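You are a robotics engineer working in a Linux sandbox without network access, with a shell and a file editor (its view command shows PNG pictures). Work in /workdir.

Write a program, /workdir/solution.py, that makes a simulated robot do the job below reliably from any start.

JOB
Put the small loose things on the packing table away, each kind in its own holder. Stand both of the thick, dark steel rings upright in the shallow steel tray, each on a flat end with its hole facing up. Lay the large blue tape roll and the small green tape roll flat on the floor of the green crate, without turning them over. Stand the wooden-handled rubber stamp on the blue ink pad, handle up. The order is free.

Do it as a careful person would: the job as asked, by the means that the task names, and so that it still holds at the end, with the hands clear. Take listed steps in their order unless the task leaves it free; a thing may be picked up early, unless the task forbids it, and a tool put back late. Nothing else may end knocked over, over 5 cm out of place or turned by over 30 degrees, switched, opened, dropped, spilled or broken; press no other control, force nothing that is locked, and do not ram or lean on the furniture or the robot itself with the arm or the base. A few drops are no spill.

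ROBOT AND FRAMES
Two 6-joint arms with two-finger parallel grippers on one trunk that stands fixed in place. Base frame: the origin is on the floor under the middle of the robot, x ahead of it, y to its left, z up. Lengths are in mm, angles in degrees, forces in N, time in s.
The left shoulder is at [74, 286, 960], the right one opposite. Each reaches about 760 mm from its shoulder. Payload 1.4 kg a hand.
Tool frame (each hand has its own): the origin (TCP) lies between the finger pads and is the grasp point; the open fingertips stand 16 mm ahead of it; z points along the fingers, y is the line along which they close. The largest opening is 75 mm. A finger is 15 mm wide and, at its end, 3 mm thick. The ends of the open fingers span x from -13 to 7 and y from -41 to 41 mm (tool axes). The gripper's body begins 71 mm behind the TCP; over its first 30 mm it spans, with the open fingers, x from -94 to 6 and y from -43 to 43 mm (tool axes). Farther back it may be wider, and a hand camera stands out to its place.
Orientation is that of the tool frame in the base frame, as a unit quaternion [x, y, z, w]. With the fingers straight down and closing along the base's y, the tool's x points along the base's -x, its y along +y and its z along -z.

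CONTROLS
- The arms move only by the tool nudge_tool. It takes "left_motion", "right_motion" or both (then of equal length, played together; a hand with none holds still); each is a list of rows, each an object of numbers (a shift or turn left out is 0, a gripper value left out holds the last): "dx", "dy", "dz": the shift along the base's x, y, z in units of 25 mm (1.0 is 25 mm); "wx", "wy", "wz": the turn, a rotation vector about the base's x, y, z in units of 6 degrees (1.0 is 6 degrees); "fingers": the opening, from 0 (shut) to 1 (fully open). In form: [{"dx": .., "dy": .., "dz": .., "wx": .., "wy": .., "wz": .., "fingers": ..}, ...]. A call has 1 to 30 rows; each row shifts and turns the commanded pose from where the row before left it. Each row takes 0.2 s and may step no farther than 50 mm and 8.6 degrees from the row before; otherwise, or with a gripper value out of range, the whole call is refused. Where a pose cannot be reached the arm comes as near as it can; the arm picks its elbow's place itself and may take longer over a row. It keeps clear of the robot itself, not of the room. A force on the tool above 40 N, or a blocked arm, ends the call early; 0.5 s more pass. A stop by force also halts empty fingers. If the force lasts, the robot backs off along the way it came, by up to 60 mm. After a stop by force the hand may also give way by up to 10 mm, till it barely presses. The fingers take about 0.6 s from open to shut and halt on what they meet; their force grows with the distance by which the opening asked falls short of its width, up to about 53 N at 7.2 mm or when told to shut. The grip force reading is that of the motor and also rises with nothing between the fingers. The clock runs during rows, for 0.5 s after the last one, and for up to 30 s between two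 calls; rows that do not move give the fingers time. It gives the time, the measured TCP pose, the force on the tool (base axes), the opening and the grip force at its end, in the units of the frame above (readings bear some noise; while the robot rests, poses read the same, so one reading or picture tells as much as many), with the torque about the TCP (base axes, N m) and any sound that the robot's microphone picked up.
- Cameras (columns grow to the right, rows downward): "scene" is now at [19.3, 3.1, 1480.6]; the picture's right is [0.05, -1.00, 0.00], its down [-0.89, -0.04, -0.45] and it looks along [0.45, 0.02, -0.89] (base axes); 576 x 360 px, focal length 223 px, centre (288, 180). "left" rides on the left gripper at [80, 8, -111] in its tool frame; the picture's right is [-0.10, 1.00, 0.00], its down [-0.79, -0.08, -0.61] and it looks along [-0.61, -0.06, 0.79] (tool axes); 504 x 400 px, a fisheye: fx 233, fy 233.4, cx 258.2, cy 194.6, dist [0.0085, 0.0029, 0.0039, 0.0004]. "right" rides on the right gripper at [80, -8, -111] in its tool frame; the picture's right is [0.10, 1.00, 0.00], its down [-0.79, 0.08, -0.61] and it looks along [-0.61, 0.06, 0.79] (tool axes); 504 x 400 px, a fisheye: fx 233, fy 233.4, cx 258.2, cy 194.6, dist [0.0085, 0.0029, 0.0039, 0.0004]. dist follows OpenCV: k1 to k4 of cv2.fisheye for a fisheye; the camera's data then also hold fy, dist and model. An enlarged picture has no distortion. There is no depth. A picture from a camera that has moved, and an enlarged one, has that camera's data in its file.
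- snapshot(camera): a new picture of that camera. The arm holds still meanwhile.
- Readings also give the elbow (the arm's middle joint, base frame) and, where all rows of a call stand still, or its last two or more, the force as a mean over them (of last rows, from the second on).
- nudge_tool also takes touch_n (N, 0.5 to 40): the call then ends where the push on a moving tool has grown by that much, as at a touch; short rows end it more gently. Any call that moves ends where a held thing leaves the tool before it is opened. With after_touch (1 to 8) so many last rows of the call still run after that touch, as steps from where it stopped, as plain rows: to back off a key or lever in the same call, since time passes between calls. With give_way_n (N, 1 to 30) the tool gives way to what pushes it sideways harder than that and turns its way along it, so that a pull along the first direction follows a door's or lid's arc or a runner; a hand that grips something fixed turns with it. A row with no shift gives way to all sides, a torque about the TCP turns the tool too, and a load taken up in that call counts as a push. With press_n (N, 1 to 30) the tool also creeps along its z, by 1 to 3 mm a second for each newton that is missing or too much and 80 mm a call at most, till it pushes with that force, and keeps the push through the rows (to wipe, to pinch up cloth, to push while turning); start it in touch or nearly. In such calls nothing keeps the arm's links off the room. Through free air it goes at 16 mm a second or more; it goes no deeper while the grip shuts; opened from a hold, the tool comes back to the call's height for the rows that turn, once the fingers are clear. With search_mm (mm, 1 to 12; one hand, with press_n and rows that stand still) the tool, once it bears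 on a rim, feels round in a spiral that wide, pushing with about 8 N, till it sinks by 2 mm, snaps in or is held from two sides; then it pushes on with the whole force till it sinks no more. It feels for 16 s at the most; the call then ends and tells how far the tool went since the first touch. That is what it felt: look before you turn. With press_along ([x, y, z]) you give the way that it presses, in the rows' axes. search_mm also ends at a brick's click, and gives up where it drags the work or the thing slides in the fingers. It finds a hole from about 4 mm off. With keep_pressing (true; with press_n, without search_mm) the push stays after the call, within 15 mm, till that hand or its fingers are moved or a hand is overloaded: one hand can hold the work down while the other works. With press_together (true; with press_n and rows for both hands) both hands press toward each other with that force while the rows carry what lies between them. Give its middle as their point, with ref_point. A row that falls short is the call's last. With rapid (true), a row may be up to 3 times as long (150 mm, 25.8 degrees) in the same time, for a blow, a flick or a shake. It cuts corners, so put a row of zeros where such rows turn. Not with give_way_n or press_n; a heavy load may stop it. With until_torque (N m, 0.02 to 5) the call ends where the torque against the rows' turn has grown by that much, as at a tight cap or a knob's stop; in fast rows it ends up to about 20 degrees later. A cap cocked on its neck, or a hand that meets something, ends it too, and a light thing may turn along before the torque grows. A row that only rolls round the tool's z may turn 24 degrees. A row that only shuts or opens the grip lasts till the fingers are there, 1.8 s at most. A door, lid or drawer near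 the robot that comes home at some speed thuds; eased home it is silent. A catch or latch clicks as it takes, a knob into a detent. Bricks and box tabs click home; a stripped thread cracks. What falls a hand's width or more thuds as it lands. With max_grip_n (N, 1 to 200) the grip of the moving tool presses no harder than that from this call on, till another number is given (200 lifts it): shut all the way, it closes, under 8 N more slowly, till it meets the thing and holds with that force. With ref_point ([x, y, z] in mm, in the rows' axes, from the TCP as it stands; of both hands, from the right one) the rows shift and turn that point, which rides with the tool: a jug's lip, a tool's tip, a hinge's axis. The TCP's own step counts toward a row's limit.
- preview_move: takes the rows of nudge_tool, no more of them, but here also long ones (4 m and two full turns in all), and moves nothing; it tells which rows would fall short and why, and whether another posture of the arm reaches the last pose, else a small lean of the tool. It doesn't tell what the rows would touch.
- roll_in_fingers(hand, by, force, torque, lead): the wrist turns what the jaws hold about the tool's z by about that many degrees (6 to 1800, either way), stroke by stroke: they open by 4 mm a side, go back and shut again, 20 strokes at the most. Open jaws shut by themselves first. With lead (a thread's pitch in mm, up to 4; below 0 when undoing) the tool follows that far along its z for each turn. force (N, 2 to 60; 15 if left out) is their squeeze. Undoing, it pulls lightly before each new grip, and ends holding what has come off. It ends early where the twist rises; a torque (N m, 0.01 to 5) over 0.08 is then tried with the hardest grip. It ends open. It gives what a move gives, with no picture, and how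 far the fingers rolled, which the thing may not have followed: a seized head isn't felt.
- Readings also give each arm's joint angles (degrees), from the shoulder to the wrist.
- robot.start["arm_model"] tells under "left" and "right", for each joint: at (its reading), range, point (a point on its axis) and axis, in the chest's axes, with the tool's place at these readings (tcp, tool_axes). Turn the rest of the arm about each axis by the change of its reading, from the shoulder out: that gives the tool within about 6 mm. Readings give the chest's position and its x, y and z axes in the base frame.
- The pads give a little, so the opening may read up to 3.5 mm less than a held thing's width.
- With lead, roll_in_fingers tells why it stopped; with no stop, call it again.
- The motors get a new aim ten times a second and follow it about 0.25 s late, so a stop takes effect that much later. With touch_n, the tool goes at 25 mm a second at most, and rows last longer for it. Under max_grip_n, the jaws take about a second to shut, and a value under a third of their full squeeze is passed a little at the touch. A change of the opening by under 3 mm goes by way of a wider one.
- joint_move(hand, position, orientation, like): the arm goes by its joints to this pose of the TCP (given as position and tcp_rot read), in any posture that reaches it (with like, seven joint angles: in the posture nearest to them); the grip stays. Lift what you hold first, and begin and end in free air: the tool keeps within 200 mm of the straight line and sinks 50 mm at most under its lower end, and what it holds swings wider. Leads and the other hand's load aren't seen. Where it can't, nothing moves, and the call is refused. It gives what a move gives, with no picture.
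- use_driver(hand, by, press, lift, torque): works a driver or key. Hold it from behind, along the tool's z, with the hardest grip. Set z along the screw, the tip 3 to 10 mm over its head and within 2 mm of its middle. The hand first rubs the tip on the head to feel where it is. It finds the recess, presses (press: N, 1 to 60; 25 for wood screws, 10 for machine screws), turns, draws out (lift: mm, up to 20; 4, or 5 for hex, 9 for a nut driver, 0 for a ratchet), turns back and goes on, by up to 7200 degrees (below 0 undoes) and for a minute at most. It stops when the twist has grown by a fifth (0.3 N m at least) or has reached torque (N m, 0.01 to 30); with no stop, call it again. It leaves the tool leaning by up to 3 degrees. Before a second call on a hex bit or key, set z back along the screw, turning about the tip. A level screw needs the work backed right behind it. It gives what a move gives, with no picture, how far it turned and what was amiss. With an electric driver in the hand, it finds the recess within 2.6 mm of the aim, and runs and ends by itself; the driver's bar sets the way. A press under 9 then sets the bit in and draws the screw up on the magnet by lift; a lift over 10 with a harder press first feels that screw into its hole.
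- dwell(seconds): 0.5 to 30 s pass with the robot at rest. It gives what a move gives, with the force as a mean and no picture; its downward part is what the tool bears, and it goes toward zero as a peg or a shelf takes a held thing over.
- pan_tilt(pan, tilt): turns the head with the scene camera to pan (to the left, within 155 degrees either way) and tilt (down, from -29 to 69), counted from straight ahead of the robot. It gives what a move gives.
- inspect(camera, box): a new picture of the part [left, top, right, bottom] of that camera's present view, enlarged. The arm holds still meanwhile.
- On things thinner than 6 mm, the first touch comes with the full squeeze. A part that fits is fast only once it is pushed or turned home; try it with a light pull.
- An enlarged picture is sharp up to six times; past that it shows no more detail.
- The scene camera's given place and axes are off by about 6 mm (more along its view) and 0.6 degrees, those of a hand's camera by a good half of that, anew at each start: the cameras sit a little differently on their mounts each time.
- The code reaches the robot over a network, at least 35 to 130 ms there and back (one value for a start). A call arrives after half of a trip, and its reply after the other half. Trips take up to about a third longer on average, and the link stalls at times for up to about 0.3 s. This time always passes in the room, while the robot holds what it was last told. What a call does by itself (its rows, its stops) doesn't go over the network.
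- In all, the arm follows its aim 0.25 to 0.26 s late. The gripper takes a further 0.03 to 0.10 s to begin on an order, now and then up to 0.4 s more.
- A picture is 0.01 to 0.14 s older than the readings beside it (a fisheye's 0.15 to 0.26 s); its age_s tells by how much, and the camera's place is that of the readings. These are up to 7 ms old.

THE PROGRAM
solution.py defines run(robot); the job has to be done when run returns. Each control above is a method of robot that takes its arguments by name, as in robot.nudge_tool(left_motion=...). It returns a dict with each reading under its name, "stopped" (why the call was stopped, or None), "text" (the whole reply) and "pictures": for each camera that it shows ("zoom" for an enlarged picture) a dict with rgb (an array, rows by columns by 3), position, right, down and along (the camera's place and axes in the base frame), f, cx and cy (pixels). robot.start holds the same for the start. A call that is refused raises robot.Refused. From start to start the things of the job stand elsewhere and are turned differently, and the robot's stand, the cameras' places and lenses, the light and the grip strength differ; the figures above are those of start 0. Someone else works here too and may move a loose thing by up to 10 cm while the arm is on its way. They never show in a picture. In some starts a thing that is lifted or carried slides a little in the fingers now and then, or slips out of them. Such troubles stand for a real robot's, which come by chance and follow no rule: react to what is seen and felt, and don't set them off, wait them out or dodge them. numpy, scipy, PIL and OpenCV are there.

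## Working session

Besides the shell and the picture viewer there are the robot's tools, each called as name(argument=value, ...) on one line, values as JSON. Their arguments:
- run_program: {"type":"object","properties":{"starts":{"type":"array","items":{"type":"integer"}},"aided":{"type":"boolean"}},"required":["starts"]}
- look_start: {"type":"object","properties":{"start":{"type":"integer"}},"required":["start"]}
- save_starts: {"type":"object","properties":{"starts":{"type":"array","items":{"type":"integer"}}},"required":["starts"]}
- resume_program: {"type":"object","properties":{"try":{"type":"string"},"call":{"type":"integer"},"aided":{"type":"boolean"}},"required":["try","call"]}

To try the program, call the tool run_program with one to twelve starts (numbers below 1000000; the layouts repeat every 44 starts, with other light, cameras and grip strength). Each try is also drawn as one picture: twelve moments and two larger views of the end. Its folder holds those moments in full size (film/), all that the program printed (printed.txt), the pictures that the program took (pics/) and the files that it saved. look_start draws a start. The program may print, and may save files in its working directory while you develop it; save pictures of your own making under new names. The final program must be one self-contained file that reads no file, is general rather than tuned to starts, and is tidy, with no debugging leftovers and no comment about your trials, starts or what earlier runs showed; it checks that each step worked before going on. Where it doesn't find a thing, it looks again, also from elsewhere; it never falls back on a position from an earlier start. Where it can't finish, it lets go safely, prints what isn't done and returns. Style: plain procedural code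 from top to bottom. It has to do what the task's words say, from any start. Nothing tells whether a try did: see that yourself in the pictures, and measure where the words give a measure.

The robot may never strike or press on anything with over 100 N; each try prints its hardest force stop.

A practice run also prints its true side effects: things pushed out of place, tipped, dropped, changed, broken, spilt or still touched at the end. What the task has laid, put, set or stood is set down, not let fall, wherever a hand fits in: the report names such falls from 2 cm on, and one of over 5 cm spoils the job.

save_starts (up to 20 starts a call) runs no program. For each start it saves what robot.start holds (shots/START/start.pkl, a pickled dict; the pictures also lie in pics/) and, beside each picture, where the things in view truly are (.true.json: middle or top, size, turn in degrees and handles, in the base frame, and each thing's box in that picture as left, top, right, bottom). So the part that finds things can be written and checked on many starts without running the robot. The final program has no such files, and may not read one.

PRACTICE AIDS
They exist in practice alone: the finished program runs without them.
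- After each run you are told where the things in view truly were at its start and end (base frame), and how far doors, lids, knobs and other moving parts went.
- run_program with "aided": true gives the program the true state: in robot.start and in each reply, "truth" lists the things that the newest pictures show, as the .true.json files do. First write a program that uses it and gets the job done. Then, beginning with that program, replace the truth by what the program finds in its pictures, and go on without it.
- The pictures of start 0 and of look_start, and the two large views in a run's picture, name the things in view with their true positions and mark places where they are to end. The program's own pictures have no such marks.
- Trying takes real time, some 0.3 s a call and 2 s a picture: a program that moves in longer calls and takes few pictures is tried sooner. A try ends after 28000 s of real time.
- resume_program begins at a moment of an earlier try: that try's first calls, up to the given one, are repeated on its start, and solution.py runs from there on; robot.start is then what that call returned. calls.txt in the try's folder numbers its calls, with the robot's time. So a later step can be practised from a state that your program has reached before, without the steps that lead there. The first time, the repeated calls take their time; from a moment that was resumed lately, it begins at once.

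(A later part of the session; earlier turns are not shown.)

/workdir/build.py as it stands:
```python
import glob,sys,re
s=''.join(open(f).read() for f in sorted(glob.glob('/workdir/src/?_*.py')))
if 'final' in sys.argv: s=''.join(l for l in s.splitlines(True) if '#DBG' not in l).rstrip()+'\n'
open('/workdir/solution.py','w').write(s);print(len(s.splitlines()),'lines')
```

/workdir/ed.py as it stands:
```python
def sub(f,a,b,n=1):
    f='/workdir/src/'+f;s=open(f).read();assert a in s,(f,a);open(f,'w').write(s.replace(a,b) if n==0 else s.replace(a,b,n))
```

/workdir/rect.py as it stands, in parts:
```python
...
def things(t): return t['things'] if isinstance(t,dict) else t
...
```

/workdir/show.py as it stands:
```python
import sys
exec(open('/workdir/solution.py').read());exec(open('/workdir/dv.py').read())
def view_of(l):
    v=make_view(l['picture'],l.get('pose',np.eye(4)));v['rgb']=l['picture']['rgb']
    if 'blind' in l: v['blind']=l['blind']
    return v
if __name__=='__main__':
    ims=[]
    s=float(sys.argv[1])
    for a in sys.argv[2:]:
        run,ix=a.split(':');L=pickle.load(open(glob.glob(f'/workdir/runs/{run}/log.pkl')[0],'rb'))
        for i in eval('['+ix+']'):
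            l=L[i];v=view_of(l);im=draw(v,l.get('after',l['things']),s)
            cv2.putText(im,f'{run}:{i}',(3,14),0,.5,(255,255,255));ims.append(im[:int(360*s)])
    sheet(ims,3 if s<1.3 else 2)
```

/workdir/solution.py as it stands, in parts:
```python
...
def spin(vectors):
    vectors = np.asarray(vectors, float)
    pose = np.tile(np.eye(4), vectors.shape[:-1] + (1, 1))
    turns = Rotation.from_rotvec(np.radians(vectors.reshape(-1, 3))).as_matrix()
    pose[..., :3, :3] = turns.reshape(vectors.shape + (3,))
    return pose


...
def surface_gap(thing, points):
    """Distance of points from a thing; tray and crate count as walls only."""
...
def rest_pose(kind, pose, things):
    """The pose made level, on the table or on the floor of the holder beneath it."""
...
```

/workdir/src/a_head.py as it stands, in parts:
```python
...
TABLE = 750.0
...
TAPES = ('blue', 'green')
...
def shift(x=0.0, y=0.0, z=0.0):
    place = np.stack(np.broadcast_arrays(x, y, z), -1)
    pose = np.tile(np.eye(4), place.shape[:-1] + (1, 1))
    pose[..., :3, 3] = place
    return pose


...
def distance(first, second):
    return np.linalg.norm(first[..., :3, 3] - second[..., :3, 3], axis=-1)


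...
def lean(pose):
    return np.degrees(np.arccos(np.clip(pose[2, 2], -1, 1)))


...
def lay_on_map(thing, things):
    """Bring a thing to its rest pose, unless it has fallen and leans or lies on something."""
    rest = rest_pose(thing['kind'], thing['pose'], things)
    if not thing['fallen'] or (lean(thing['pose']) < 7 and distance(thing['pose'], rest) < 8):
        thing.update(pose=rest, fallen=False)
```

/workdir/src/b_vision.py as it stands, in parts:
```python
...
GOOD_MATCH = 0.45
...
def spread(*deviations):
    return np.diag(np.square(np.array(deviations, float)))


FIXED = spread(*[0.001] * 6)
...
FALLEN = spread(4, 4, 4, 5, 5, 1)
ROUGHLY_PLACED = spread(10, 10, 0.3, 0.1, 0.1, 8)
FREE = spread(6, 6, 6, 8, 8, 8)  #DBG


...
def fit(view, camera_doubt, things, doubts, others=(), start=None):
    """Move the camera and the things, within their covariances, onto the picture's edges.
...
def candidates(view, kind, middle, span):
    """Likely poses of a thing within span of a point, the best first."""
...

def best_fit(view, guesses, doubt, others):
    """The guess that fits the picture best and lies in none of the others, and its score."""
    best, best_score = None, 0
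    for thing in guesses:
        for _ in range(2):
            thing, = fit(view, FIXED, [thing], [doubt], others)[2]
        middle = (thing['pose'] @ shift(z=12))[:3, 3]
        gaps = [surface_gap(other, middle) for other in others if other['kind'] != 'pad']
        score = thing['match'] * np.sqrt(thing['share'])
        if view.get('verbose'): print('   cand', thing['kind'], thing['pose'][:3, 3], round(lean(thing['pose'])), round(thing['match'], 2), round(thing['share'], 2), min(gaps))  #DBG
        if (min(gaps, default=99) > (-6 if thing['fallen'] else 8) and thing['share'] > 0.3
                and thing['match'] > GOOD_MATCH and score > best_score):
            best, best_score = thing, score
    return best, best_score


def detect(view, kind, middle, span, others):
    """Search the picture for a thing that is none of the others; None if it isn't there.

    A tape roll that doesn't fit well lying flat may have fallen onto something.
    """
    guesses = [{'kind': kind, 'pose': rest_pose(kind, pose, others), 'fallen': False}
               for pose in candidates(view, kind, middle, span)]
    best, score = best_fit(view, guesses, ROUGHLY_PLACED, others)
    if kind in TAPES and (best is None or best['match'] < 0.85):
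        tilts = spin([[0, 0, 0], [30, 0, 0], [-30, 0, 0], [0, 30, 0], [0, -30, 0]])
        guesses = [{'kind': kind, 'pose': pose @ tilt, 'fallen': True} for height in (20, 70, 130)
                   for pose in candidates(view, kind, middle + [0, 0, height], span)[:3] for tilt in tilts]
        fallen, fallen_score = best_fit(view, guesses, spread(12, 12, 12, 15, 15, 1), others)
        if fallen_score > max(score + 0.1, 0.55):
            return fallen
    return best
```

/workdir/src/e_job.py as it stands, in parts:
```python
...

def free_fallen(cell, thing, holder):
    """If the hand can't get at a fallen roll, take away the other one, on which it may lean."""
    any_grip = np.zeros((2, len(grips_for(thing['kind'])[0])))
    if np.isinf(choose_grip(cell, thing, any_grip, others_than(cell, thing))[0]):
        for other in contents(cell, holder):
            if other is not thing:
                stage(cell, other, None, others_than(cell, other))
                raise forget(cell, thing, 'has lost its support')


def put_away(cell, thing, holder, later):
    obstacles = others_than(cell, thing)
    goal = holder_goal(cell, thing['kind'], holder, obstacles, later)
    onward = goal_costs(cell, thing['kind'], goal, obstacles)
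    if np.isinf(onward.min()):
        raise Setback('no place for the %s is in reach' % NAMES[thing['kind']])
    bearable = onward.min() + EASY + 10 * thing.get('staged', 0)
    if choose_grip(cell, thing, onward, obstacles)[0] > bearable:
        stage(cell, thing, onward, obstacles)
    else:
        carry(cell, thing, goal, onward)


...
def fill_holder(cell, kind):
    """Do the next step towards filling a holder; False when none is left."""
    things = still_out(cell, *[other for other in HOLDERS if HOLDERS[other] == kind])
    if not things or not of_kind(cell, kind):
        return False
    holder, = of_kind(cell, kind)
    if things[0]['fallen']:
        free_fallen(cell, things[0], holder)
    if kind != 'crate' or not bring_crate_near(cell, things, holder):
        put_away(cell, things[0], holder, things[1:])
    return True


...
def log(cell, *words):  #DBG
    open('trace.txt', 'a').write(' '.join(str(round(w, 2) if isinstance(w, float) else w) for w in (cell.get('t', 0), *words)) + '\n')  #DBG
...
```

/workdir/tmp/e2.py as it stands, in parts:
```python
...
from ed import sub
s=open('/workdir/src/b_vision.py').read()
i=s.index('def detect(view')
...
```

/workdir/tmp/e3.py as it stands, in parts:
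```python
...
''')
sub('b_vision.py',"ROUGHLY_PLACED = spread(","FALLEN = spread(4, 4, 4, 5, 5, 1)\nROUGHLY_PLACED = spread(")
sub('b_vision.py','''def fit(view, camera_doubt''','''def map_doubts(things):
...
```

run_program(starts=[27])

```text
start 27: the program ran to its end; ended at 280 s after 174 calls; force stops 0; side effects: insulating tape was let fall 4 cm into its place; picture: runs/024_start27/film.png
truly, at the start (base frame, mm): steel bush middle [295.0, -380.0, 765.0], turned 179.0 degrees; steel tray top [452.0, -373.0, 753.0], turned 95.0 degrees; steel bush middle [329.0, -297.0, 765.0], turned -122.0 degrees; masking tape middle [314.0, -150.0, 762.0], turned -99.0 degrees; insulating tape middle [352.0, -6.0, 759.0], turned -10.0 degrees; rubber stamp middle [303.0, 191.0, 789.0], turned -114.0 degrees; ink pad top [465.0, 299.0, 764.0], turned -172.0 degrees; steel tray middle [452.0, -373.0, 762.0], turned 95.0 degrees; ink pad middle [470.0, 263.0, 758.0], turned -172.0 degrees; bright green crate middle [655.0, -66.0, 815.0], turned -111.0 degrees
truly, at the end (base frame, mm): steel bush middle [295.0, -380.0, 765.0], turned 179.0 degrees; steel tray top [452.0, -373.0, 753.0], turned 95.0 degrees; steel bush middle [329.0, -297.0, 765.0], turned -122.0 degrees; masking tape middle [663.0, -26.0, 771.0], turned -125.0 degrees; bright green crate top [650.0, -63.0, 759.0], turned -111.0 degrees; insulating tape middle [644.0, -63.0, 793.0], turned 65.0 degrees; rubber stamp middle [303.0, 191.0, 789.0], turned -114.0 degrees; ink pad top [465.0, 299.0, 764.0], turned -172.0 degrees; steel tray middle [452.0, -373.0, 762.0], turned 95.0 degrees
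Setback: stopped in row 9 (right hand): the held thing left the tool; the commanded pose is now the measured one
Setback: stopped in row 9 (right hand): the held thing left the tool; the commanded pose is now the measured one
DROP green on blue [543.5 -59.7 823.1]
Setback: test drop
Setback: no way to move the blue tape roll
Setback: no way to move the blue tape roll
Setback: no way to move the blue tape roll
Setback: no way to move the blue tape roll
Setback: no way to move the blue tape roll
Setback: no way to move the blue tape roll
Setback: no way to move the blue tape roll
Setback: no way to move the blue tape roll
Setback: no way to move the blue tape roll
Setback: no way to move the blue tape roll
Setback: no way to move the blue tape roll
Setback: no way to move the blue tape roll
Not done: green tape roll not put away. Last trouble: no way to move the blue tape roll.
```

```bash
cd /workdir && python3 build.py; grep -v " look " runs/024_start27/trace.txt | sed 's/pa\[.*st\[[^]]*\]//; s/np.float64//g; s/stopped in row.*measured one//' | cut -c1-200 | sed -n '4,75p'
```

```text
1572 lines
22.1 station in place 37.88
22.1 station [-119.5   11. ] 9.42
22.1 SLIDE [656.9 -58.3] 67.81 [537.4 -47.3] 2.65 [-45.7  94.  121.5]
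22.1 GRASP crate right [552.6 -65.1 871.5] (array([ 22.1,  54. ,  51.8,  52.2,  69. , -41.6]), (28.209073989048306), (35.781273051848395))
52.0 unsettled [-0.9  0.2  0.1 -0.2 -0.  -0.2]
55.4 down [-0.5 -0.3  0.6 -0.  -0.3  0.1] [4.1 2.  1.6]
55.4 error [2.1 1.1 0.4]
57.1 width 17.8
61.8 slid 17.8 [-0.7 -3.4 -2.7  0.7 -0.4  0.6] [ 5.4  1.7 -0.5]
66.3 crate [-2.6 -7.   0.   0.   0.  -0.8]
66.3 station in place 4.19
66.3 station [0. 0.] 4.19
66.3 CARRY blue crate 9.0
66.3 GRASP blue right [ 291.3 -180.6  771.1] (array([ 15.1,  26.9, 126. ,  30. ,  81.2,  44.2]), (229.65686245693922), (28.989050286627773))
80.4 down [ 0.1  0.9  0.5 -0.3 -0.2 -0. ] [0.5 1.  1.9]
80.4 error [1.4 0.1 0.5]
82.4 width 20.0
84.7 TEXT 9 [''] [ 14.3  17.7 125.5  40.1  81.3  43.7] [ 14.2  16.7 125.3  40.6  81.   43.7]
84.7 STOP  0.0 [ 290.6 -181.2  820.8]
84.7 SETBACK 
95.2 survey 8 cr[543.7 -52.1]1.0/1.0 1.0/0.9 bu[ 293.  -370.3]1.0/0.9 bu[ 327.9 -287. ]1.0/0.9 bl[ 312.8 -143.5]1.0/1.0
95.2 station in place 4.19
95.2 station [0. 0.] 4.19
95.2 CARRY blue crate 8.98
95.2 GRASP blue right [ 289.4 -184.3  771.1] (array([ 13.9,  25.9, 128.6,  29.1,  81.4,  42.8]), (234.70649573292224), (26.360932061988905))
112.3 down [-0.1  0.3 -0.1 -0.1 -0.2 -0.1] [0.8 0.4 1.2]
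112.3 error [0.6 0.6 0.7]
113.8 width 20.2
116.5 TEXT 9 [''] [ 13.9  17.5 125.8  40.4  81.3  42.7] [ 13.8  16.5 125.5  40.9  81.   42.4]
116.5 STOP  0.0 [ 288.2 -183.5  820.9]
116.5 SETBACK 
127.0 survey 12 cr[544.2 -52.1]1.0/1.0 1.0/0.9 bu[ 293.2 -371.4]1.0/0.9 bu[ 328.1 -286.9]1.0/0.9 bl[ 298.9 -139.5]1.0/1.0
127.0 station in place 4.19
127.0 station [0. 0.] 4.19
127.0 CARRY blue crate 9.0
127.0 GRASP blue right [ 275.5 -180.3  771.1] (array([ 15.2,  24.1, 131.9,  27.6,  81.1,  44. ]), (248.66357136631922), (23.10708894629829))
139.9 down [-0.2 -0.4  0.4 -0.2 -0.3  0.1] [1.4 0.4 1.8]
139.9 error [ 0.9 -0.1 -0. ]
141.4 width 20.5
143.8 place [33.5  0.   9. ] 8.65 5.24
149.1 hold 19.7 0.64 0.98 [ 2.4 -3.1 -0.1  2.4  4.4 -4.5] lean 6.6 [((0.6), (0.99))]
149.1 levelled 5.02 4.71
155.1 unsettled [ -1.4 -13.    5.1   3.4  -0.2   0.4]
159.4 hold 19.2 0.64 0.84 [-1.4  1.1 -0.2  2.4  3.1  0.2] lean 3.8 [((0.25), (0.85))]
159.4 levelled 8.9 9.54
165.6 unsettled [-0.   1.2 -1.7 -0.2  0.   0.3]
168.1 pressed [ 2.1  1.1 -0.8] [1.8 0.5 0.2] (array([25.5, 63.3, 52.4, 59.7, 87.1, 93.6]), (28.283426503063993), (24.44854051410664))
172.2 set blue [-3.2  4.3  0. ] 0.85 0.87
172.2 CARRY green crate 5.45
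172.2 GRASP green right [352.7   2.6 770.6] (array([ 49.2,  53.8,  74.5,  51.8,  90. , -20.9]), (69.34922413668284), (36.224934486227696))
186.7 down [ 0.2 -0.3 -0.7 -0.   0.1  0. ] [-0.5 -0.7  2.4]
186.7 error [ 0.9 -1.6  0.7]
188.1 width 59.9
201.6 DROP green on blue [543.5 -59.7 823.1]
205.1 SETBACK test drop
218.2 survey 22 cr[542.5 -52. ]1.0/1.0 1.0/0.9 bu[ 293.1 -371.2]1.0/0.9 bu[ 328.  -287.6]1.0/0.9 bl[557.3 -17.8]0.6/0.7 gr('F', (776.0), (6.0))[544.9 -55.1]0.8/1.0
218.2 CARRY blue None inf
218.2 SETBACK no way to move the blue tape roll
221.2 survey 23 cr[542.5 -52. ]1.0/1.0 1.0/0.9 bu[ 293.1 -371.2]1.0/0.9 bu[ 328.  -287.6]1.0/0.9 bl[557.3 -17.8]0.4/1.0 gr('F', (776.0), (6.0))[544.9 -55.1]0.8/1.0
221.2 CARRY blue None inf
221.2 SETBACK no way to move the blue tape roll
223.0 survey 24 cr[542.5 -52. ]1.0/1.0 1.0/0.9 bu[ 293.1 -371.2]1.0/0.9 bu[ 328.  -287.6]1.0/0.9 bl[557.3 -17.8]0.4/1.0 gr('F', (776.0), (6.0))[544.9 -55.1]0.8/1.0
223.0 SLIDE [542.5 -52. ] 67.01 [655.3 -59.3] 2.37 [-24.7  94.  121.5]
223.0 GRASP crate right [446.3 -38.1 871.5] (array([ 30.8,  27.2,  96.4,  26.9,  70.9, -32.5]), (126.37620521337749), (58.59379061163024))
239.5 down [-0.2  0.5 -0.4  0.1 -0.1 -0. ] [-0.1  0.7  3. ]
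239.5 error [0.7 1.  0.2]
241.0 width 17.8
244.6 slid 17.8 [ 0.1  1.5 -0.5 -0.2  0.1 -0.5] [-3.9 -0.7 -0.3]
248.9 crate [0.4 0.9 0.  0.  0.  0.1]
257.5 survey 29 cr[654.6 -58.7]1.0/1.0 1.0/0.9 bu[ 293.1 -371.2]1.0/0.9 bu[ 328.  -287.6]1.0/0.9 bl[669.2 -21.6]0.3/1.0 gr('F', (782.0), (2.0))[650.9 -56.8]0.7/1.0
257.5 CARRY blue None inf
257.5 SETBACK no way to move the blue tape roll
```

```bash
cd /workdir && python3 - <<'EOF'
import sys; sys.path.insert(0,'/workdir')
s=open('/workdir/src/e_job.py').read()
i=s.index('def free_fallen'); j=s.index('def put_away')
s=s[:i]+s[j:]
s=s.replace("""    if things[0]['fallen']:
        free_fallen(cell, things[0], holder)
""","")
open('/workdir/src/e_job.py','w').write(s)
EOF
python3 build.py; cat tmp/x.py; python3 tmp/x.py 024_start27 143 169; grep -h unsettled runs/02[0-3]*/trace.txt | python3 -c "
import sys,re,numpy as np
E=np.array([[float(x) for x in re.findall(r'-?\d+\.\d*',l.split('[')[1])] for l in sys.stdin])
d=np.linalg.norm(E[:,:3],axis=1);print(len(d),np.percentile(d,[50,75,90,95,99,100]));print(E[d>7])"
```

```text
1560 lines
import pickle,sys,glob
exec(open('/workdir/solution.py').read())
arms={'left':new_arm('left',1),'right':new_arm('right',-1)}
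for m in pickle.load(open(f'runs/{sys.argv[1]}/moves.pkl','rb')):
    a=arms[m['arm']]
    A,G=forward(a,m['aim']),forward(a,m['got'])
    if float(sys.argv[2])<m['t']<float(sys.argv[3]): print(m['t'],m['arm'],m['held'],'aim',m['aim'],'got-aim',m['got']-m['aim'],'pose',(G-A)[:3,3],untwist(G@np.linalg.inv(A))[3:], m['force'])
143.8 right blue aim [ 15.6  14.2 128.9  39.4  80.9  43.9] got-aim [-0.3  0.9  0.3  0.   0.  -0.1] pose [-3.6 -2.3 -4.3] [-0.3  1.2 -0.2] [ 0.5  0.  -3.3]
149.1 right blue aim [21.9 56.8 34.1 82.9 77.8 94.2] got-aim [-0.2 -0.5  0.9 -4.4  0.7 -0.3] pose [15.5  2.   1.7] [ 0.9 -4.1 -0. ] [-13.2  -5.6  -7.6]
151.0 right blue aim [23.8 55.4 32.9 82.2 82.9 91.3] got-aim [-0.2  0.5  1.5 -3.5 -0.   0.2] pose [ 9.8  2.  -9.5] [ 0.6 -1.3 -0.4] [-4.2 -1.6 -5.1]
152.3 right blue aim [23.6 56.6 32.4 82.2 82.1 91.9] got-aim [-0.  -0.5  0.6 -4.   0.3 -0.3] pose [13.4  4.8  4.1] [ 1.3 -3.7  0.2] [-4.4 -2.3 -2.7]
153.7 right blue aim [23.6 56.  33.3 82.2 82.9 91.7] got-aim [-0.1  0.5  0.8 -3.5 -0.  -0.1] pose [11.   3.7 -5.9] [ 0.9 -2.  -0. ] [ 4.4  1.5 -1.4]
155.1 right blue aim [23.8 55.5 32.3 82.2 82.1 91.7] got-aim [-0.2  0.3  0.5 -4.1  0.4 -0.2] pose [14.7  3.7 -2.4] [ 0.9 -3.2 -0.1] [-5.7 -2.6 -4.8]
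159.4 right blue aim [23.8 62.2 49.9 63.8 83.1 91.8] got-aim [ 0.1  0.3  0.8 -0.2  0.4  0.1] pose [-3.3 -1.9 -6.3] [-0.7  0.7 -0. ] [ 6.1  1.6 -0.8]
161.1 right blue aim [25.7 60.6 47.9 66.1 87.3 93.9] got-aim [-0.1  0.8  0.   0.6  0.1 -0.1] pose [-3.1 -3.1 -7.2] [-0.7  1.2 -0. ] [-1.7 -1.  -1.9]
162.7 right blue aim [25.3 61.8 49.1 64.4 86.5 93.2] got-aim [ 0.1  0.   1.3 -0.2  0.5  0.2] pose [-4.2 -2.8 -6.6] [-0.9  0.7 -0.2] [ 3.3  1.1 -1.3]
164.2 right blue aim [25.6 60.6 47.8 65.6 87.  93.9] got-aim [-0.1  0.9  0.3  0.4  0.1 -0.2] pose [ -4.5  -3.4 -10.1] [-0.8  1.5  0. ] [ 3.   0.9 -1.2]
165.6 right blue aim [25.5 61.3 48.9 64.2 86.8 93.2] got-aim [0.  0.2 0.6 0.4 0.3 0.1] pose [-4.1 -2.6 -4.9] [-0.8  1.  -0.1] [ 0.2  0.9 -1.2]
168.1 right blue aim [25.5 63.9 52.5 58.3 86.8 93.6] got-aim [ 0.  -0.7  0.4  0.3  0.3 -0.1] pose [-0.8 -1.1  3.8] [-0.2 -0.1  0.1] [1.8 0.5 0.2]
76 [2.47277799 3.66364337 4.67314906 5.63752683 8.70432361 9.09065454]
[[-7.  -0.  -5.8  0.  -0.3 -0.1]
 [-4.8 -1.7 -6.9  0.4 -0.1 -0.3]]
```

```bash
cd /workdir && cat > tmp/y.py <<'EOF'
import pickle,sys,glob,numpy as np
np.set_printoptions(precision=1,suppress=True,linewidth=200)
R=[]
for f in sorted(glob.glob('runs/01[89]*/moves.pkl')+glob.glob('runs/02*/moves.pkl')):
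    for m in pickle.load(open(f,'rb')):
        e=m['got']-m['aim']
        if m['got'][3]>72: R.append((f.split('/')[1],m['t'],m['arm'],m['held'],m['free'],m['got'],e,m['force']))
print(len(R))
for r in sorted(R,key=lambda r:r[6][3])[:28]: print(*r)
print()
for r in sorted(R,key=lambda r:-abs(r[5][5]))[:25]: print(*r)
EOF
python3 tmp/y.py
```

```text
710
024_start27 149.1 right blue True [21.7 56.3 35.  78.5 78.5 93.9] [-0.2 -0.5  0.9 -4.4  0.7 -0.3] [-13.2  -5.6  -7.6]
024_start27 155.1 right blue True [23.6 55.8 32.8 78.1 82.5 91.5] [-0.2  0.3  0.5 -4.1  0.4 -0.2] [-5.7 -2.6 -4.8]
024_start27 152.3 right blue True [23.6 56.1 33.  78.2 82.4 91.6] [-0.  -0.5  0.6 -4.   0.3 -0.3] [-4.4 -2.3 -2.7]
024_start27 151.0 right blue True [23.6 55.9 34.4 78.7 82.9 91.5] [-0.2  0.5  1.5 -3.5 -0.   0.2] [-4.2 -1.6 -5.1]
024_start27 153.7 right blue True [23.5 56.5 34.1 78.7 82.9 91.6] [-0.1  0.5  0.8 -3.5 -0.  -0.1] [ 4.4  1.5 -1.4]
023_start27 151.8 right None True [  29.2   57.5   33.3   79.    93.5 -111.1] [ 0.   0.9  0.8 -3.4  0.1 -0.1] [ 6.4  3.9 -0.7]
018_start26 240.5 right blue True [ 30.1  56.9  32.8  82.1  98.8 -99.1] [ 0.1 -0.6  1.1 -3.1 -0.6 -0.2] [-8.6 -4.6 -3.6]
018_start27 184.5 right blue True [16.9 57.3 32.  76.9 77.4 89.3] [-0.2 -0.9  1.4 -3.   1.   0.3] [-12.3  -3.8  -5.8]
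023_start27 93.9 right blue True [21.8 55.4 36.7 79.1 78.2 95.6] [-0.3 -0.2  0.5 -2.9  0.4 -0.2] [-7.4 -3.1 -4.2]
018_start27 185.8 right blue True [17.  58.6 31.3 77.  76.9 89. ] [-0.1  0.2  0.3 -2.9  0.7  0. ] [ 3.9  1.3 -0.5]
018_start26 239.1 right blue True [ 30.1  56.8  33.8  82.4  98.9 -99.3] [-0.   0.5  1.9 -2.8 -0.7  0.2] [-2.1 -0.5 -3.7]
018_start26 237.7 right blue True [ 30.   57.2  34.   82.5  98.8 -99. ] [ 0.2  0.7  1.  -2.6 -0.7 -0.2] [-2.7 -2.2 -4.4]
018_start27 187.3 right blue True [16.8 57.4 32.6 77.4 77.  89.4] [-0.2  0.6  1.3 -2.5  0.1 -0.2] [ 2.4  0.  -2. ]
018_start27 224.7 right green True [ 17.9  56.   32.7  78.   88.9 -49.8] [ 0.1  0.9 -0.4 -2.5  0.2  0.1] [ 2.9  1.  -0.9]
021_start446191 340.3 right None True [ 33.3  51.1  35.3  78.4  74.7 -52.8] [-0.5 -1.   3.5 -2.3  0.2  0.1] [-2.  -1.8 -2.1]
018_start26 236.2 right blue True [ 30.2  57.2  33.1  82.   98.8 -99.5] [ 0.4 -0.5  1.  -2.3 -0.7  0.1] [-8.7 -5.  -4. ]
018_start27 181.4 right blue True [16.4 56.6 34.4 77.8 77.9 89.3] [ 0.2 -0.4  0.7 -2.   0.5 -0.5] [-9.8 -2.3 -3.4]
021_start116931 224.8 left green True [20.  55.8 33.6 77.8 92.7 20.2] [-0.2 -1.4  2.8 -2.  -0.3 -0.6] [-7.3  3.7 -2.4]
018_start27 183.1 right blue True [16.9 57.2 33.7 77.7 77.4 89.3] [-0.3 -0.8  2.3 -1.9  0.8  0.2] [ 0.3 -0.4 -1.6]
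024_start27 209.6 right None True [  32.4   53.1   33.3   79.2   93.6 -107.6] [-0.2  0.1 -0.6 -1.9 -0.3 -0.2] [-4.5 -2.7 -3.4]
021_start446191 202.3 right None True [ 32.9  51.1  36.9  76.5  75.  -51.7] [-0.4 -1.6  3.  -1.8  0.3  0.3] [-3.9 -1.4 -0.8]
018_start19 374.6 right None True [ 17.1  53.2  36.8  73.1  50.8 -69.8] [ 0.  -0.3  2.8 -1.8  0.3 -0.1] [ 2.8  0.7 -1.7]
021_start214860 278.5 left None True [ 55.6  61.6  39.6  75.3  95.4 -88.4] [ 0.1 -2.2  3.1 -1.8  0.3  0.1] [ 0.8 -1.2  1.2]
020_start490358 93.8 right bush True [-17.2  54.1  61.9  72.2  92.4  -2.7] [-0.2  0.   0.8 -1.8 -0.4  0.5] [-5.7  1.3 -2.8]
023_start27 98.6 right blue True [23.  54.8 37.  79.2 77.9 96.6] [-0.2  0.  -0.3 -1.8  0.5 -0.2] [ 1.1  0.4 -0.5]
018_start26 294.2 right green True [27.9 71.7 32.8 81.1 82.4 38. ] [ 0.   0.  -0.4 -1.7  0.1  0. ] [-6.1 -3.  -0.5]
018_start26 289.8 right green True [28.  71.9 32.  80.8 82.4 38. ] [ 0.   0.4 -1.4 -1.7  0.4 -0.2] [-7.5 -3.8 -1.3]
018_start25 328.7 left None True [29.8 64.8 35.4 78.2 89.2 32.8] [-0.  -1.9  3.1 -1.7  0.  -0.1] [-5.7  2.7 -1.3]

020_start491501 252.7 right None True [  25.6   63.6   34.8   74.8   91.6 -113. ] [-0.   1.5 -1.2  0.7 -0.1 -0.1] [ 1.9 -0.5 -1.6]
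020_start491501 244.0 right blue True [  25.6   57.7   33.    78.    91.9 -112.5] [ 0.1  1.1 -0.2  0.4 -0.   0.4] [ 2.1  0.9 -1.8]
021_start70189 393.6 right None True [ 26.6  58.9  47.8  83.7 124.9 111.6] [-0.   1.2 -1.1  0.4 -0.2 -0. ] [ 6.5  3.7 -0.5]
021_start70189 378.4 right green True [ 27.2  46.3  51.   84.8 125.4 111.5] [ 0.4 -0.8  0.7 -0.2  0.2  0.1] [-3.7 -1.6 -1.1]
021_start70189 386.0 right green True [ 26.5  62.2  50.4  79.4 124.6 111.4] [-0.2 -0.4  0.   0.2 -0.2 -0.2] [-10.7  -5.6  -0.6]
021_start70189 388.8 right green False [ 26.5  64.1  53.5  73.4 124.6 111.3] [-0.  -0.9 -0.9  0.9 -0.1  0.1] [2.7 1.3 3.2]
021_start70189 380.0 right green True [ 26.4  47.5  49.8  85.2 125.9 111.2] [ 0.3 -0.3 -0.2  0.5 -0.3  0. ] [-2.9 -0.9 -1.4]
023_start27 147.5 right None True [  29.    58.9   42.7   73.1   92.8 -111.1] [ 0.1 -1.1  2.  -1.4  0.1 -0.1] [-4.6 -2.8 -1.2]
023_start27 151.8 right None True [  29.2   57.5   33.3   79.    93.5 -111.1] [ 0.   0.9  0.8 -3.4  0.1 -0.1] [ 6.4  3.9 -0.7]
023_start27 137.6 right green True [  28.9   53.1   33.7   78.6   93.2 -111. ] [ 0.1 -0.6  0.7 -1.6 -0.5  0.1] [-8.9 -5.1 -5. ]
021_start70189 384.2 right green True [ 26.2  61.5  51.5  77.9 124.6 110.9] [ 0.3 -0.6 -0.4  0.4 -0.1  0.1] [-0.7 -0.7  2. ]
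019_start36 275.6 left green True [ 24.5  58.9  32.9  78.7  72.2 110.7] [ 0.2  0.4  1.1 -0.6  0.5 -0.2] [-2.   0.2 -1.7]
019_start36 277.0 left green True [ 24.7  58.8  32.6  78.4  72.7 110.7] [ 0.  -0.9  2.2 -1.3  0.3  0.1] [-3.8  1.7 -1.6]
018_start20 274.8 right None True [  49.7   65.1   35.6   74.6  100.2 -110.6] [-0.1 -0.2 -0.4  0.2  0.2 -0. ] [-3.9 -5.5  0.2]
019_start36 274.0 left green True [ 24.8  59.5  31.3  79.3  72.9 110.6] [-0.  -0.3  0.4 -0.3  0.2 -0.3] [-6.8  2.6 -2.2]
018_start20 287.8 right blue True [  50.1   69.4   36.1   72.3  100.2 -110.4] [ 0.   1.7 -0.1  0.5 -0.   0.1] [-1.   0.1 -2.1]
018_start20 293.9 right blue True [  25.1   45.4   54.9   76.8  100.  -109.1] [-0.  -0.1  1.2 -0.  -0.7 -0.2] [-2.2 -0.2 -2.4]
018_start20 295.3 right blue True [  25.4   45.5   54.    76.   100.1 -108.5] [-0.2  0.1  0.5  0.1 -0.4 -0.5] [ 3.3 -0.1 -1. ]
018_start20 296.6 right blue True [  25.2   45.5   54.4   77.3  100.1 -108.5] [ 0.1  0.5  0.1  0.3 -0.1 -0.1] [ 4.5  2.9 -0.5]
018_start20 298.0 right blue True [  25.2   45.5   54.4   76.6  100.  -108.5] [-0.2  0.5  0.6  0.8 -0.2 -0.1] [-2.3 -0.5 -1.7]
018_start20 292.4 right blue True [  25.9   45.3   55.6   76.    99.9 -108.3] [ 0.   1.1  0.5  0.2 -0.1 -0.3] [5.8 2.6 0.5]
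020_start441648 306.1 right blue True [  24.9   56.    35.9   84.2  100.3 -108. ] [ 0.3 -0.5  0.9  0.2 -0.5  0.2] [-5.7 -2.8 -2.5]
022_start441648 308.8 right blue True [  25.3   57.    34.1   84.8  100.3 -107.9] [ 0.2 -0.3  0.6  0.3 -0.5  0. ] [-6.1 -1.8 -1.9]
024_start27 195.7 right green True [  32.3   50.3   34.3   79.5   93.8 -107.8] [ 0.1 -0.3 -0.4  0.3 -0.5  0.2] [-7.6 -4.2 -2.7]
018_start31 264.2 left blue True [  38.2   57.4   34.9   78.6   98.5 -107.7] [ 0.4  1.3 -1.2  1.7 -0.8  0.3] [ 3.3 -2.8  0. ]
```

```bash
cd /workdir && nproc && cat > t13.py <<'EOF'
import sys
exec(open('/workdir/show.py').read().split("if __name__")[0])
from multiprocessing import Pool
def work(f):
    L=pickle.load(open(f,'rb'));out=[];rng=np.random.default_rng(1)
    for i,l in enumerate(L):
        if 'pose' not in l or (l['arm'] and (l['arm']['held'] or rng.random()<.6)): continue
        v=view_of(l)
        for t in l['after']: t.setdefault('fallen',False)
        for t in l['after']:
            if t['kind'] not in TAPES: continue
            oth=[o for o in l['after'] if o is not t]
            mid,span=(np.array([560,0,TABLE]),(300,520)) if l['arm'] is None else (np.r_[(v['pose']@shift(z=150))[:2,3],TABLE],(200,200))
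            d=detect(v,t['kind'],mid,span,oth)
            out.append((f.split('/')[-2],i,t['kind'],l['arm'] is None,round(t.get('share',-1),2),round(t.get('match',-1),2),d and (round(float(distance(d['pose'],t['pose']))),d['fallen'],round(lean(d['pose'])),round(d['pose'][2,3]),round(d['match'],2),round(d['share'],2))))
    return out
with Pool(4) as p: R=sum(p.map(work,sorted(glob.glob(f'/workdir/runs/{sys.argv[1]}/log.pkl'))),[])
pickle.dump(R,open('tmp/t13.pkl','wb'))
print(len(R),sum(r[6] is not None for r in R))
for r in R:
    if r[6] and (r[6][0]>12 or r[6][1]): print(*r[:4],float(r[4]),float(r[5]),[float(x) for x in r[6]])
EOF
time OMP_NUM_THREADS=1 timeout 560 python3 t13.py "021_*"
```

```text
2
314 183
021_start112963 29 blue False 0.84 1.0 [0.0, 1.0, 1.0, 750.0, 1.0, 0.84]
021_start112963 45 green True 0.31 0.73 [311.0, 1.0, 42.0, 883.0, 0.56, 1.0]
021_start116931 31 green True 0.0 0.0 [207.0, 1.0, 45.0, 824.0, 0.61, 1.0]
021_start446191 20 blue False 0.83 1.0 [0.0, 1.0, 1.0, 750.0, 1.0, 0.83]
021_start446191 28 blue False 0.83 1.0 [0.0, 1.0, 0.0, 750.0, 1.0, 0.83]
021_start46103 20 blue False 0.84 1.0 [0.0, 1.0, 0.0, 750.0, 1.0, 0.84]
021_start585453 34 blue False 0.83 0.96 [0.0, 1.0, 0.0, 750.0, 0.96, 0.83]
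021_start585453 35 blue False 0.78 0.97 [0.0, 1.0, 0.0, 750.0, 0.97, 0.8]
021_start697746 47 green False 0.0 0.0 [97.0, 1.0, 15.0, 815.0, 0.58, 1.0]
021_start697746 48 blue False 0.73 0.95 [1.0, 1.0, 1.0, 760.0, 0.95, 0.72]
021_start70189 2 green False 0.31 1.0 [52.0, 0.0, 0.0, 750.0, 0.5, 0.33]
021_start769433 34 blue False 0.84 0.89 [0.0, 1.0, 0.0, 759.0, 0.89, 0.83]
021_start866230 20 blue False 0.82 1.0 [0.0, 1.0, 1.0, 750.0, 1.0, 0.83]
real	1m36.711s
user	3m5.888s
sys	0m0.643s
```

```bash
cd /workdir && cat > tmp/e5.py <<'EOF'
import sys; sys.path.insert(0,'/workdir')
from ed import sub
sub('b_vision.py','''        if fallen_score > max(score + 0.1, 0.55):
            return fallen
    return best
''','''        if fallen_score > score + 0.1 and fallen['match'] > 0.78:
            best = fallen
            lay_on_map(best, others)
    return best
''')
EOF
python3 tmp/e5.py && python3 build.py && OMP_NUM_THREADS=1 timeout 560 python3 t13.py "020_*"; grep -h -o -E "[a-z]{2}\('F'[^]]*\][0-9./]*" runs/02[34]*/trace.txt | sed 's/np.float64//g' | sort | uniq -c
```

```text
1561 lines
280 174
020_start397695 15 green False 0.85 0.25 [242.0, 0.0, 0.0, 750.0, 0.46, 0.49]
020_start441648 59 green True 0.36 0.54 [167.0, 1.0, 3.0, 881.0, 1.0, 1.0]
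020_start441648 60 green True 0.38 0.52 [168.0, 1.0, 2.0, 882.0, 1.0, 1.0]
020_start441648 61 green True 0.38 0.52 [169.0, 1.0, 2.0, 882.0, 1.0, 1.0]
020_start441648 62 green True 0.36 0.54 [168.0, 1.0, 2.0, 882.0, 1.0, 1.0]
020_start441648 63 green True 0.38 0.52 [168.0, 1.0, 2.0, 882.0, 1.0, 1.0]
020_start441648 64 green True 0.38 0.52 [168.0, 1.0, 2.0, 882.0, 1.0, 1.0]
020_start441648 65 green True 0.38 0.52 [169.0, 1.0, 2.0, 882.0, 1.0, 1.0]
020_start441648 66 green True 0.38 0.52 [168.0, 1.0, 2.0, 882.0, 1.0, 1.0]
020_start441648 67 green True 0.38 0.52 [167.0, 1.0, 2.0, 881.0, 1.0, 1.0]
020_start441648 68 green True 0.38 0.52 [168.0, 1.0, 2.0, 882.0, 1.0, 1.0]
020_start441648 69 green True 0.38 0.52 [168.0, 1.0, 2.0, 882.0, 1.0, 1.0]
020_start441648 70 green True 0.38 0.52 [168.0, 1.0, 2.0, 882.0, 1.0, 1.0]
020_start441648 71 green True 0.38 0.52 [168.0, 1.0, 2.0, 882.0, 1.0, 1.0]
020_start523054 6 green False 0.71 1.0 [49.0, 1.0, 49.0, 771.0, 0.92, 0.67]
      1 bl('F', (762.0), (12.0))[345.5 236. ]1.0/1.0
      2 bl('F', (764.0), (15.0))[391.3  34.5]1.0/1.0
      1 bl('F', (766.0), (1.0))[ 277.3 -192.1]1.0/1.0
      1 bl('F', (766.0), (14.0))[391.2  36.9]1.0/1.0
      1 bl('F', (770.0), (20.0))[ 516.  -221.6]1.0/1.0
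      1 bl('F', (882.0), (0.0))[502.8 202. ]1.0/0.9
      1 gr('F', (769.0), (24.0))[ 560.7 -184.2]0.3/1.0
      5 gr('F', (771.0), (31.0))[554.2 -88.3]1.0/1.0
      1 gr('F', (774.0), (32.0))[665.2 -94. ]0.9/0.9
     12 gr('F', (774.0), (32.0))[665.2 -94. ]0.9/1.0
      3 gr('F', (776.0), (6.0))[544.9 -55.1]0.8/1.0
     13 gr('F', (782.0), (2.0))[650.9 -56.8]0.7/1.0
```

```bash
cd /workdir && python3 - <<'EOF'
import glob,re,numpy as np,collections
D=collections.defaultdict(list);E=collections.defaultdict(list)
for f in glob.glob('runs/01[89]*/trace.txt')+glob.glob('runs/02*/trace.txt'):
    S=[l for l in open(f) if ' survey ' in l]
    for k,s,m in re.findall(r'([a-z]{2})\[[^]]*\]([\d.]+)/([\d.]+)',S[0]): D[k].append(float(m))
    for l in S[1:]:
        for k,s,m in re.findall(r'([a-z]{2})\[[^]]*\]([\d.]+)/([\d.]+)',l):
            if float(s)>.35: E[k].append(float(m))
for k in D: print(k,sorted(collections.Counter(D[k]).items()),'|',sorted(collections.Counter(E[k]).items()))
EOF
grep -h relocate runs/01[89]*/trace.txt runs/02*/trace.txt | sed 's/np.float64//g;s/array//g' | cut -c1-120
```

```text
cr [(0.9, 3), (1.0, 59)] | [(0.9, 24), (1.0, 168)]
pa [(0.9, 32), (1.0, 30)] | [(0.7, 2), (0.8, 21), (0.9, 79), (1.0, 90)]
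tr [(0.6, 2), (0.7, 28), (0.8, 20), (0.9, 12)] | [(0.6, 15), (0.7, 101), (0.8, 40), (0.9, 34), (1.0, 2)]
bl [(1.0, 61)] | [(0.7, 1), (0.8, 1), (0.9, 20), (1.0, 147)]
gr [(1.0, 62)] | [(0.3, 1), (0.4, 1), (0.5, 13), (0.6, 1), (0.8, 6), (0.9, 10), (1.0, 96)]
st [(0.7, 3), (0.8, 23), (0.9, 36)] | [(0.7, 6), (0.8, 48), (0.9, 135), (1.0, 3)]
bu [(0.9, 87), (1.0, 37)] | [(0.7, 1), (0.8, 57), (0.9, 260), (1.0, 66)]
228.0 relocate green [390.1 215.5 750. ] 1.0 0.0 (([394.3, 304.8, 749.9]), (0.86))
224.0 relocate blue [586.9  71.9 750. ] 0.95 0.02 None
157.2 relocate blue [403.6   6.  750. ] 0.85 0.0 (([444.7,  72.3, 750. ]), (1.0))
173.1 relocate blue [484.9 -72.7 750. ] 0.86 0.0 (([562.4, -37.5, 750.1]), (1.0))
161.5 relocate bush [ 683.7 -330.6  753. ] 0.95 0.17 (([ 662.8, -335.9,  753. ]), (0.98))
156.6 relocate blue [360.1  32.5 750. ] 0.93 0.04 (([391.4,  74.7, 749.7]), (1.0))
193.7 relocate green [283.2 -14.9 750. ] 1.0 0.0 (([ 288.5, -106.6,  750. ]), (1.0))
158.8 relocate blue [354.5 -76.1 750. ] 0.86 0.03 (([ 377.1, -148.9,  750.1]), (1.0))
207.9 relocate green [425.2  93.7 750. ] 1.0 0.0 (([438. ,  22.3, 750. ]), (0.97))
44.2 relocate blue [336.5 -77.3 750. ] 0.86 0.0 (([ 373.8, -129.2,  750.1]), (1.0))
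```

```bash
cd /workdir && python3 - <<'EOF'
s=open('/workdir/src/b_vision.py').read()
i=s.index('def best_fit(view')
s=s[:i]+'''def best_fit(view, guesses, doubt, others, least_match):
    """The guess that fits the picture best and lies in none of the others, and its score."""
    best, best_score = None, 0
    for thing in guesses:
        for _ in range(2):
            thing, = fit(view, FIXED, [thing], [doubt], others)[2]
        middle = (thing['pose'] @ shift(z=12))[:3, 3]
        gaps = [surface_gap(other, middle) for other in others if other['kind'] != 'pad']
        score = thing['match'] * np.sqrt(thing['share'])
        if (min(gaps, default=99) > (-6 if thing['fallen'] else 8) and thing['share'] > 0.3
                and thing['match'] > least_match and score > best_score):
            best, best_score = thing, score
    return best, best_score


def detect(view, kind, middle, span, others):
    """Search the picture for a thing that is none of the others; None if it isn't there.

    A tape roll that doesn't fit well lying flat may have fallen onto something.
    """
    guesses = [{'kind': kind, 'pose': rest_pose(kind, pose, others), 'fallen': False}
               for pose in candidates(view, kind, middle, span)]
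    best, score = best_fit(view, guesses, ROUGHLY_PLACED, others,
                           0.65 if kind in TAPES else GOOD_MATCH)
    if kind in TAPES and (best is None or best['match'] < 0.85):
        tilts = spin([[0, 0, 0], [30, 0, 0], [-30, 0, 0], [0, 30, 0], [0, -30, 0]])
        guesses = [{'kind': kind, 'pose': pose @ tilt, 'fallen': True} for height in (20, 70, 130)
                   for pose in candidates(view, kind, middle + [0, 0, height], span)[:3]
                   for tilt in tilts]
        fallen, fallen_score = best_fit(view, guesses, ROUGHLY_FALLEN, others, 0.78)
        if fallen_score > score + 0.1:
            best = fallen
            lay_on_map(best, others)
    return best

'''
s=s.replace("ROUGHLY_PLACED = spread(10, 10, 0.3, 0.1, 0.1, 8)\n","ROUGHLY_PLACED = spread(10, 10, 0.3, 0.1, 0.1, 8)\nROUGHLY_FALLEN = spread(12, 12, 12, 15, 15, 1)\n")
open('/workdir/src/b_vision.py','w').write(s)
EOF
python3 build.py final && python3 - <<'EOF'
import ast,re,collections
s=open('/workdir/solution.py').read();t=ast.parse(s)
names=collections.Counter(n.id for n in ast.walk(t) if isinstance(n,ast.Name) and isinstance(n.ctx,ast.Load))
for n in t.body:
    if isinstance(n,(ast.FunctionDef,ast.ClassDef)) and not names[n.name]: print('unused',n.name)
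    if isinstance(n,ast.Assign):
        for x in ast.walk(n.targets[0]):
            if isinstance(x,ast.Name) and not names[x.id]: print('unused',x.id)
import builtins
top={n.name for n in t.body if isinstance(n,(ast.FunctionDef,ast.ClassDef))}|{x.id for n in t.body if isinstance(n,ast.Assign) for x in ast.walk(n) if isinstance(x,ast.Name)}|{'cv2','np','Rotation'}|set(dir(builtins))
for f in t.body:
    if isinstance(f,ast.FunctionDef):
        st={x.id for x in ast.walk(f) if isinstance(x,ast.Name) and isinstance(x.ctx,ast.Store)}|{x.arg for x in ast.walk(f) if isinstance(x,ast.arg)}|{x.name for x in ast.walk(f) if isinstance(x,(ast.FunctionDef,ast.ExceptHandler)) and x is not f}
        ld={x.id for x in ast.walk(f) if isinstance(x,ast.Name) and isinstance(x.ctx,ast.Load)}
        if st-ld-{'_'}: print(f.name,'unused local',st-ld-{'_'})
        if ld-st-top: print(f.name,'UNDEFINED',ld-st-top)
        sh=(st&top)-{'_'}
        if sh: print(f.name,'shadows',sh)
print(collections.Counter(min(len(l)//5*5,200) for l in s.splitlines() if len(l)>100))
print([l for l in s.splitlines() if re.search('pickle|log\(|verbose|DBG|time\.',l)])
EOF
tail -45 solution.py
```

```text
1510 lines
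unused run
crosses shadows {'rise'}
finger_edges unused local {'eye'}
renew_aim unused local {None}
Counter({100: 16, 105: 8, 110: 2})
[]
    holder, = of_kind(cell, kind)
    if kind != 'crate' or not bring_crate_near(cell, things, holder):
        put_away(cell, things[0], holder, things[1:])
    return True


def return_crate(cell):
    for crate in astray_crates(cell):
        slide_crate(cell, crate, same_way_round(cell['home'], crate['pose']))
    return bool(astray_crates(cell))


def persist(cell, step, *arguments):
    """Repeat a step while there is more of it to do, taking stock after each setback."""
    setbacks = 0
    for _ in range(14):
        try:
            if cell['upset'] and step is not take_stock:
                take_stock(cell)
            if not step(cell, *arguments):
                return
        except (Setback, cell['robot'].Refused) as setback:
            cell['upset'], cell['trouble'], setbacks = True, setback, setbacks + 1
            if setbacks == 5:
                return


def run(robot):
    cell = {'robot': robot, 'arms': [new_arm('left', 1), new_arm('right', -1)], 'things': [],
            'head_error': np.eye(4), 'station': None, 'searches': 3, 'upset': False, 'trouble': None}
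    take_readings(cell, robot.start)
    persist(cell, get_ready)
    persist(cell, take_stock)
    outlines = [apply(thing['pose'], slab(*SHAPES[thing['kind']][:3], 0)) for thing in cell['things']]
    for _ in range(3):
        if outlines and unfinished(cell):
            cell['table'] = cv2.convexHull(np.vstack(outlines)[:, :2].astype(np.float32))
            for holder in ('pad', 'tray', 'crate'):
                persist(cell, fill_holder, holder)
            persist(cell, return_crate)
            persist(cell, take_stock)
    if unfinished(cell):
        print('Not done: %s. Last trouble: %s.' % (', '.join(unfinished(cell)), cell['trouble']))
    else:
        print('Everything is put away.')<stdin>:20: SyntaxWarning: invalid escape sequence '\('
```

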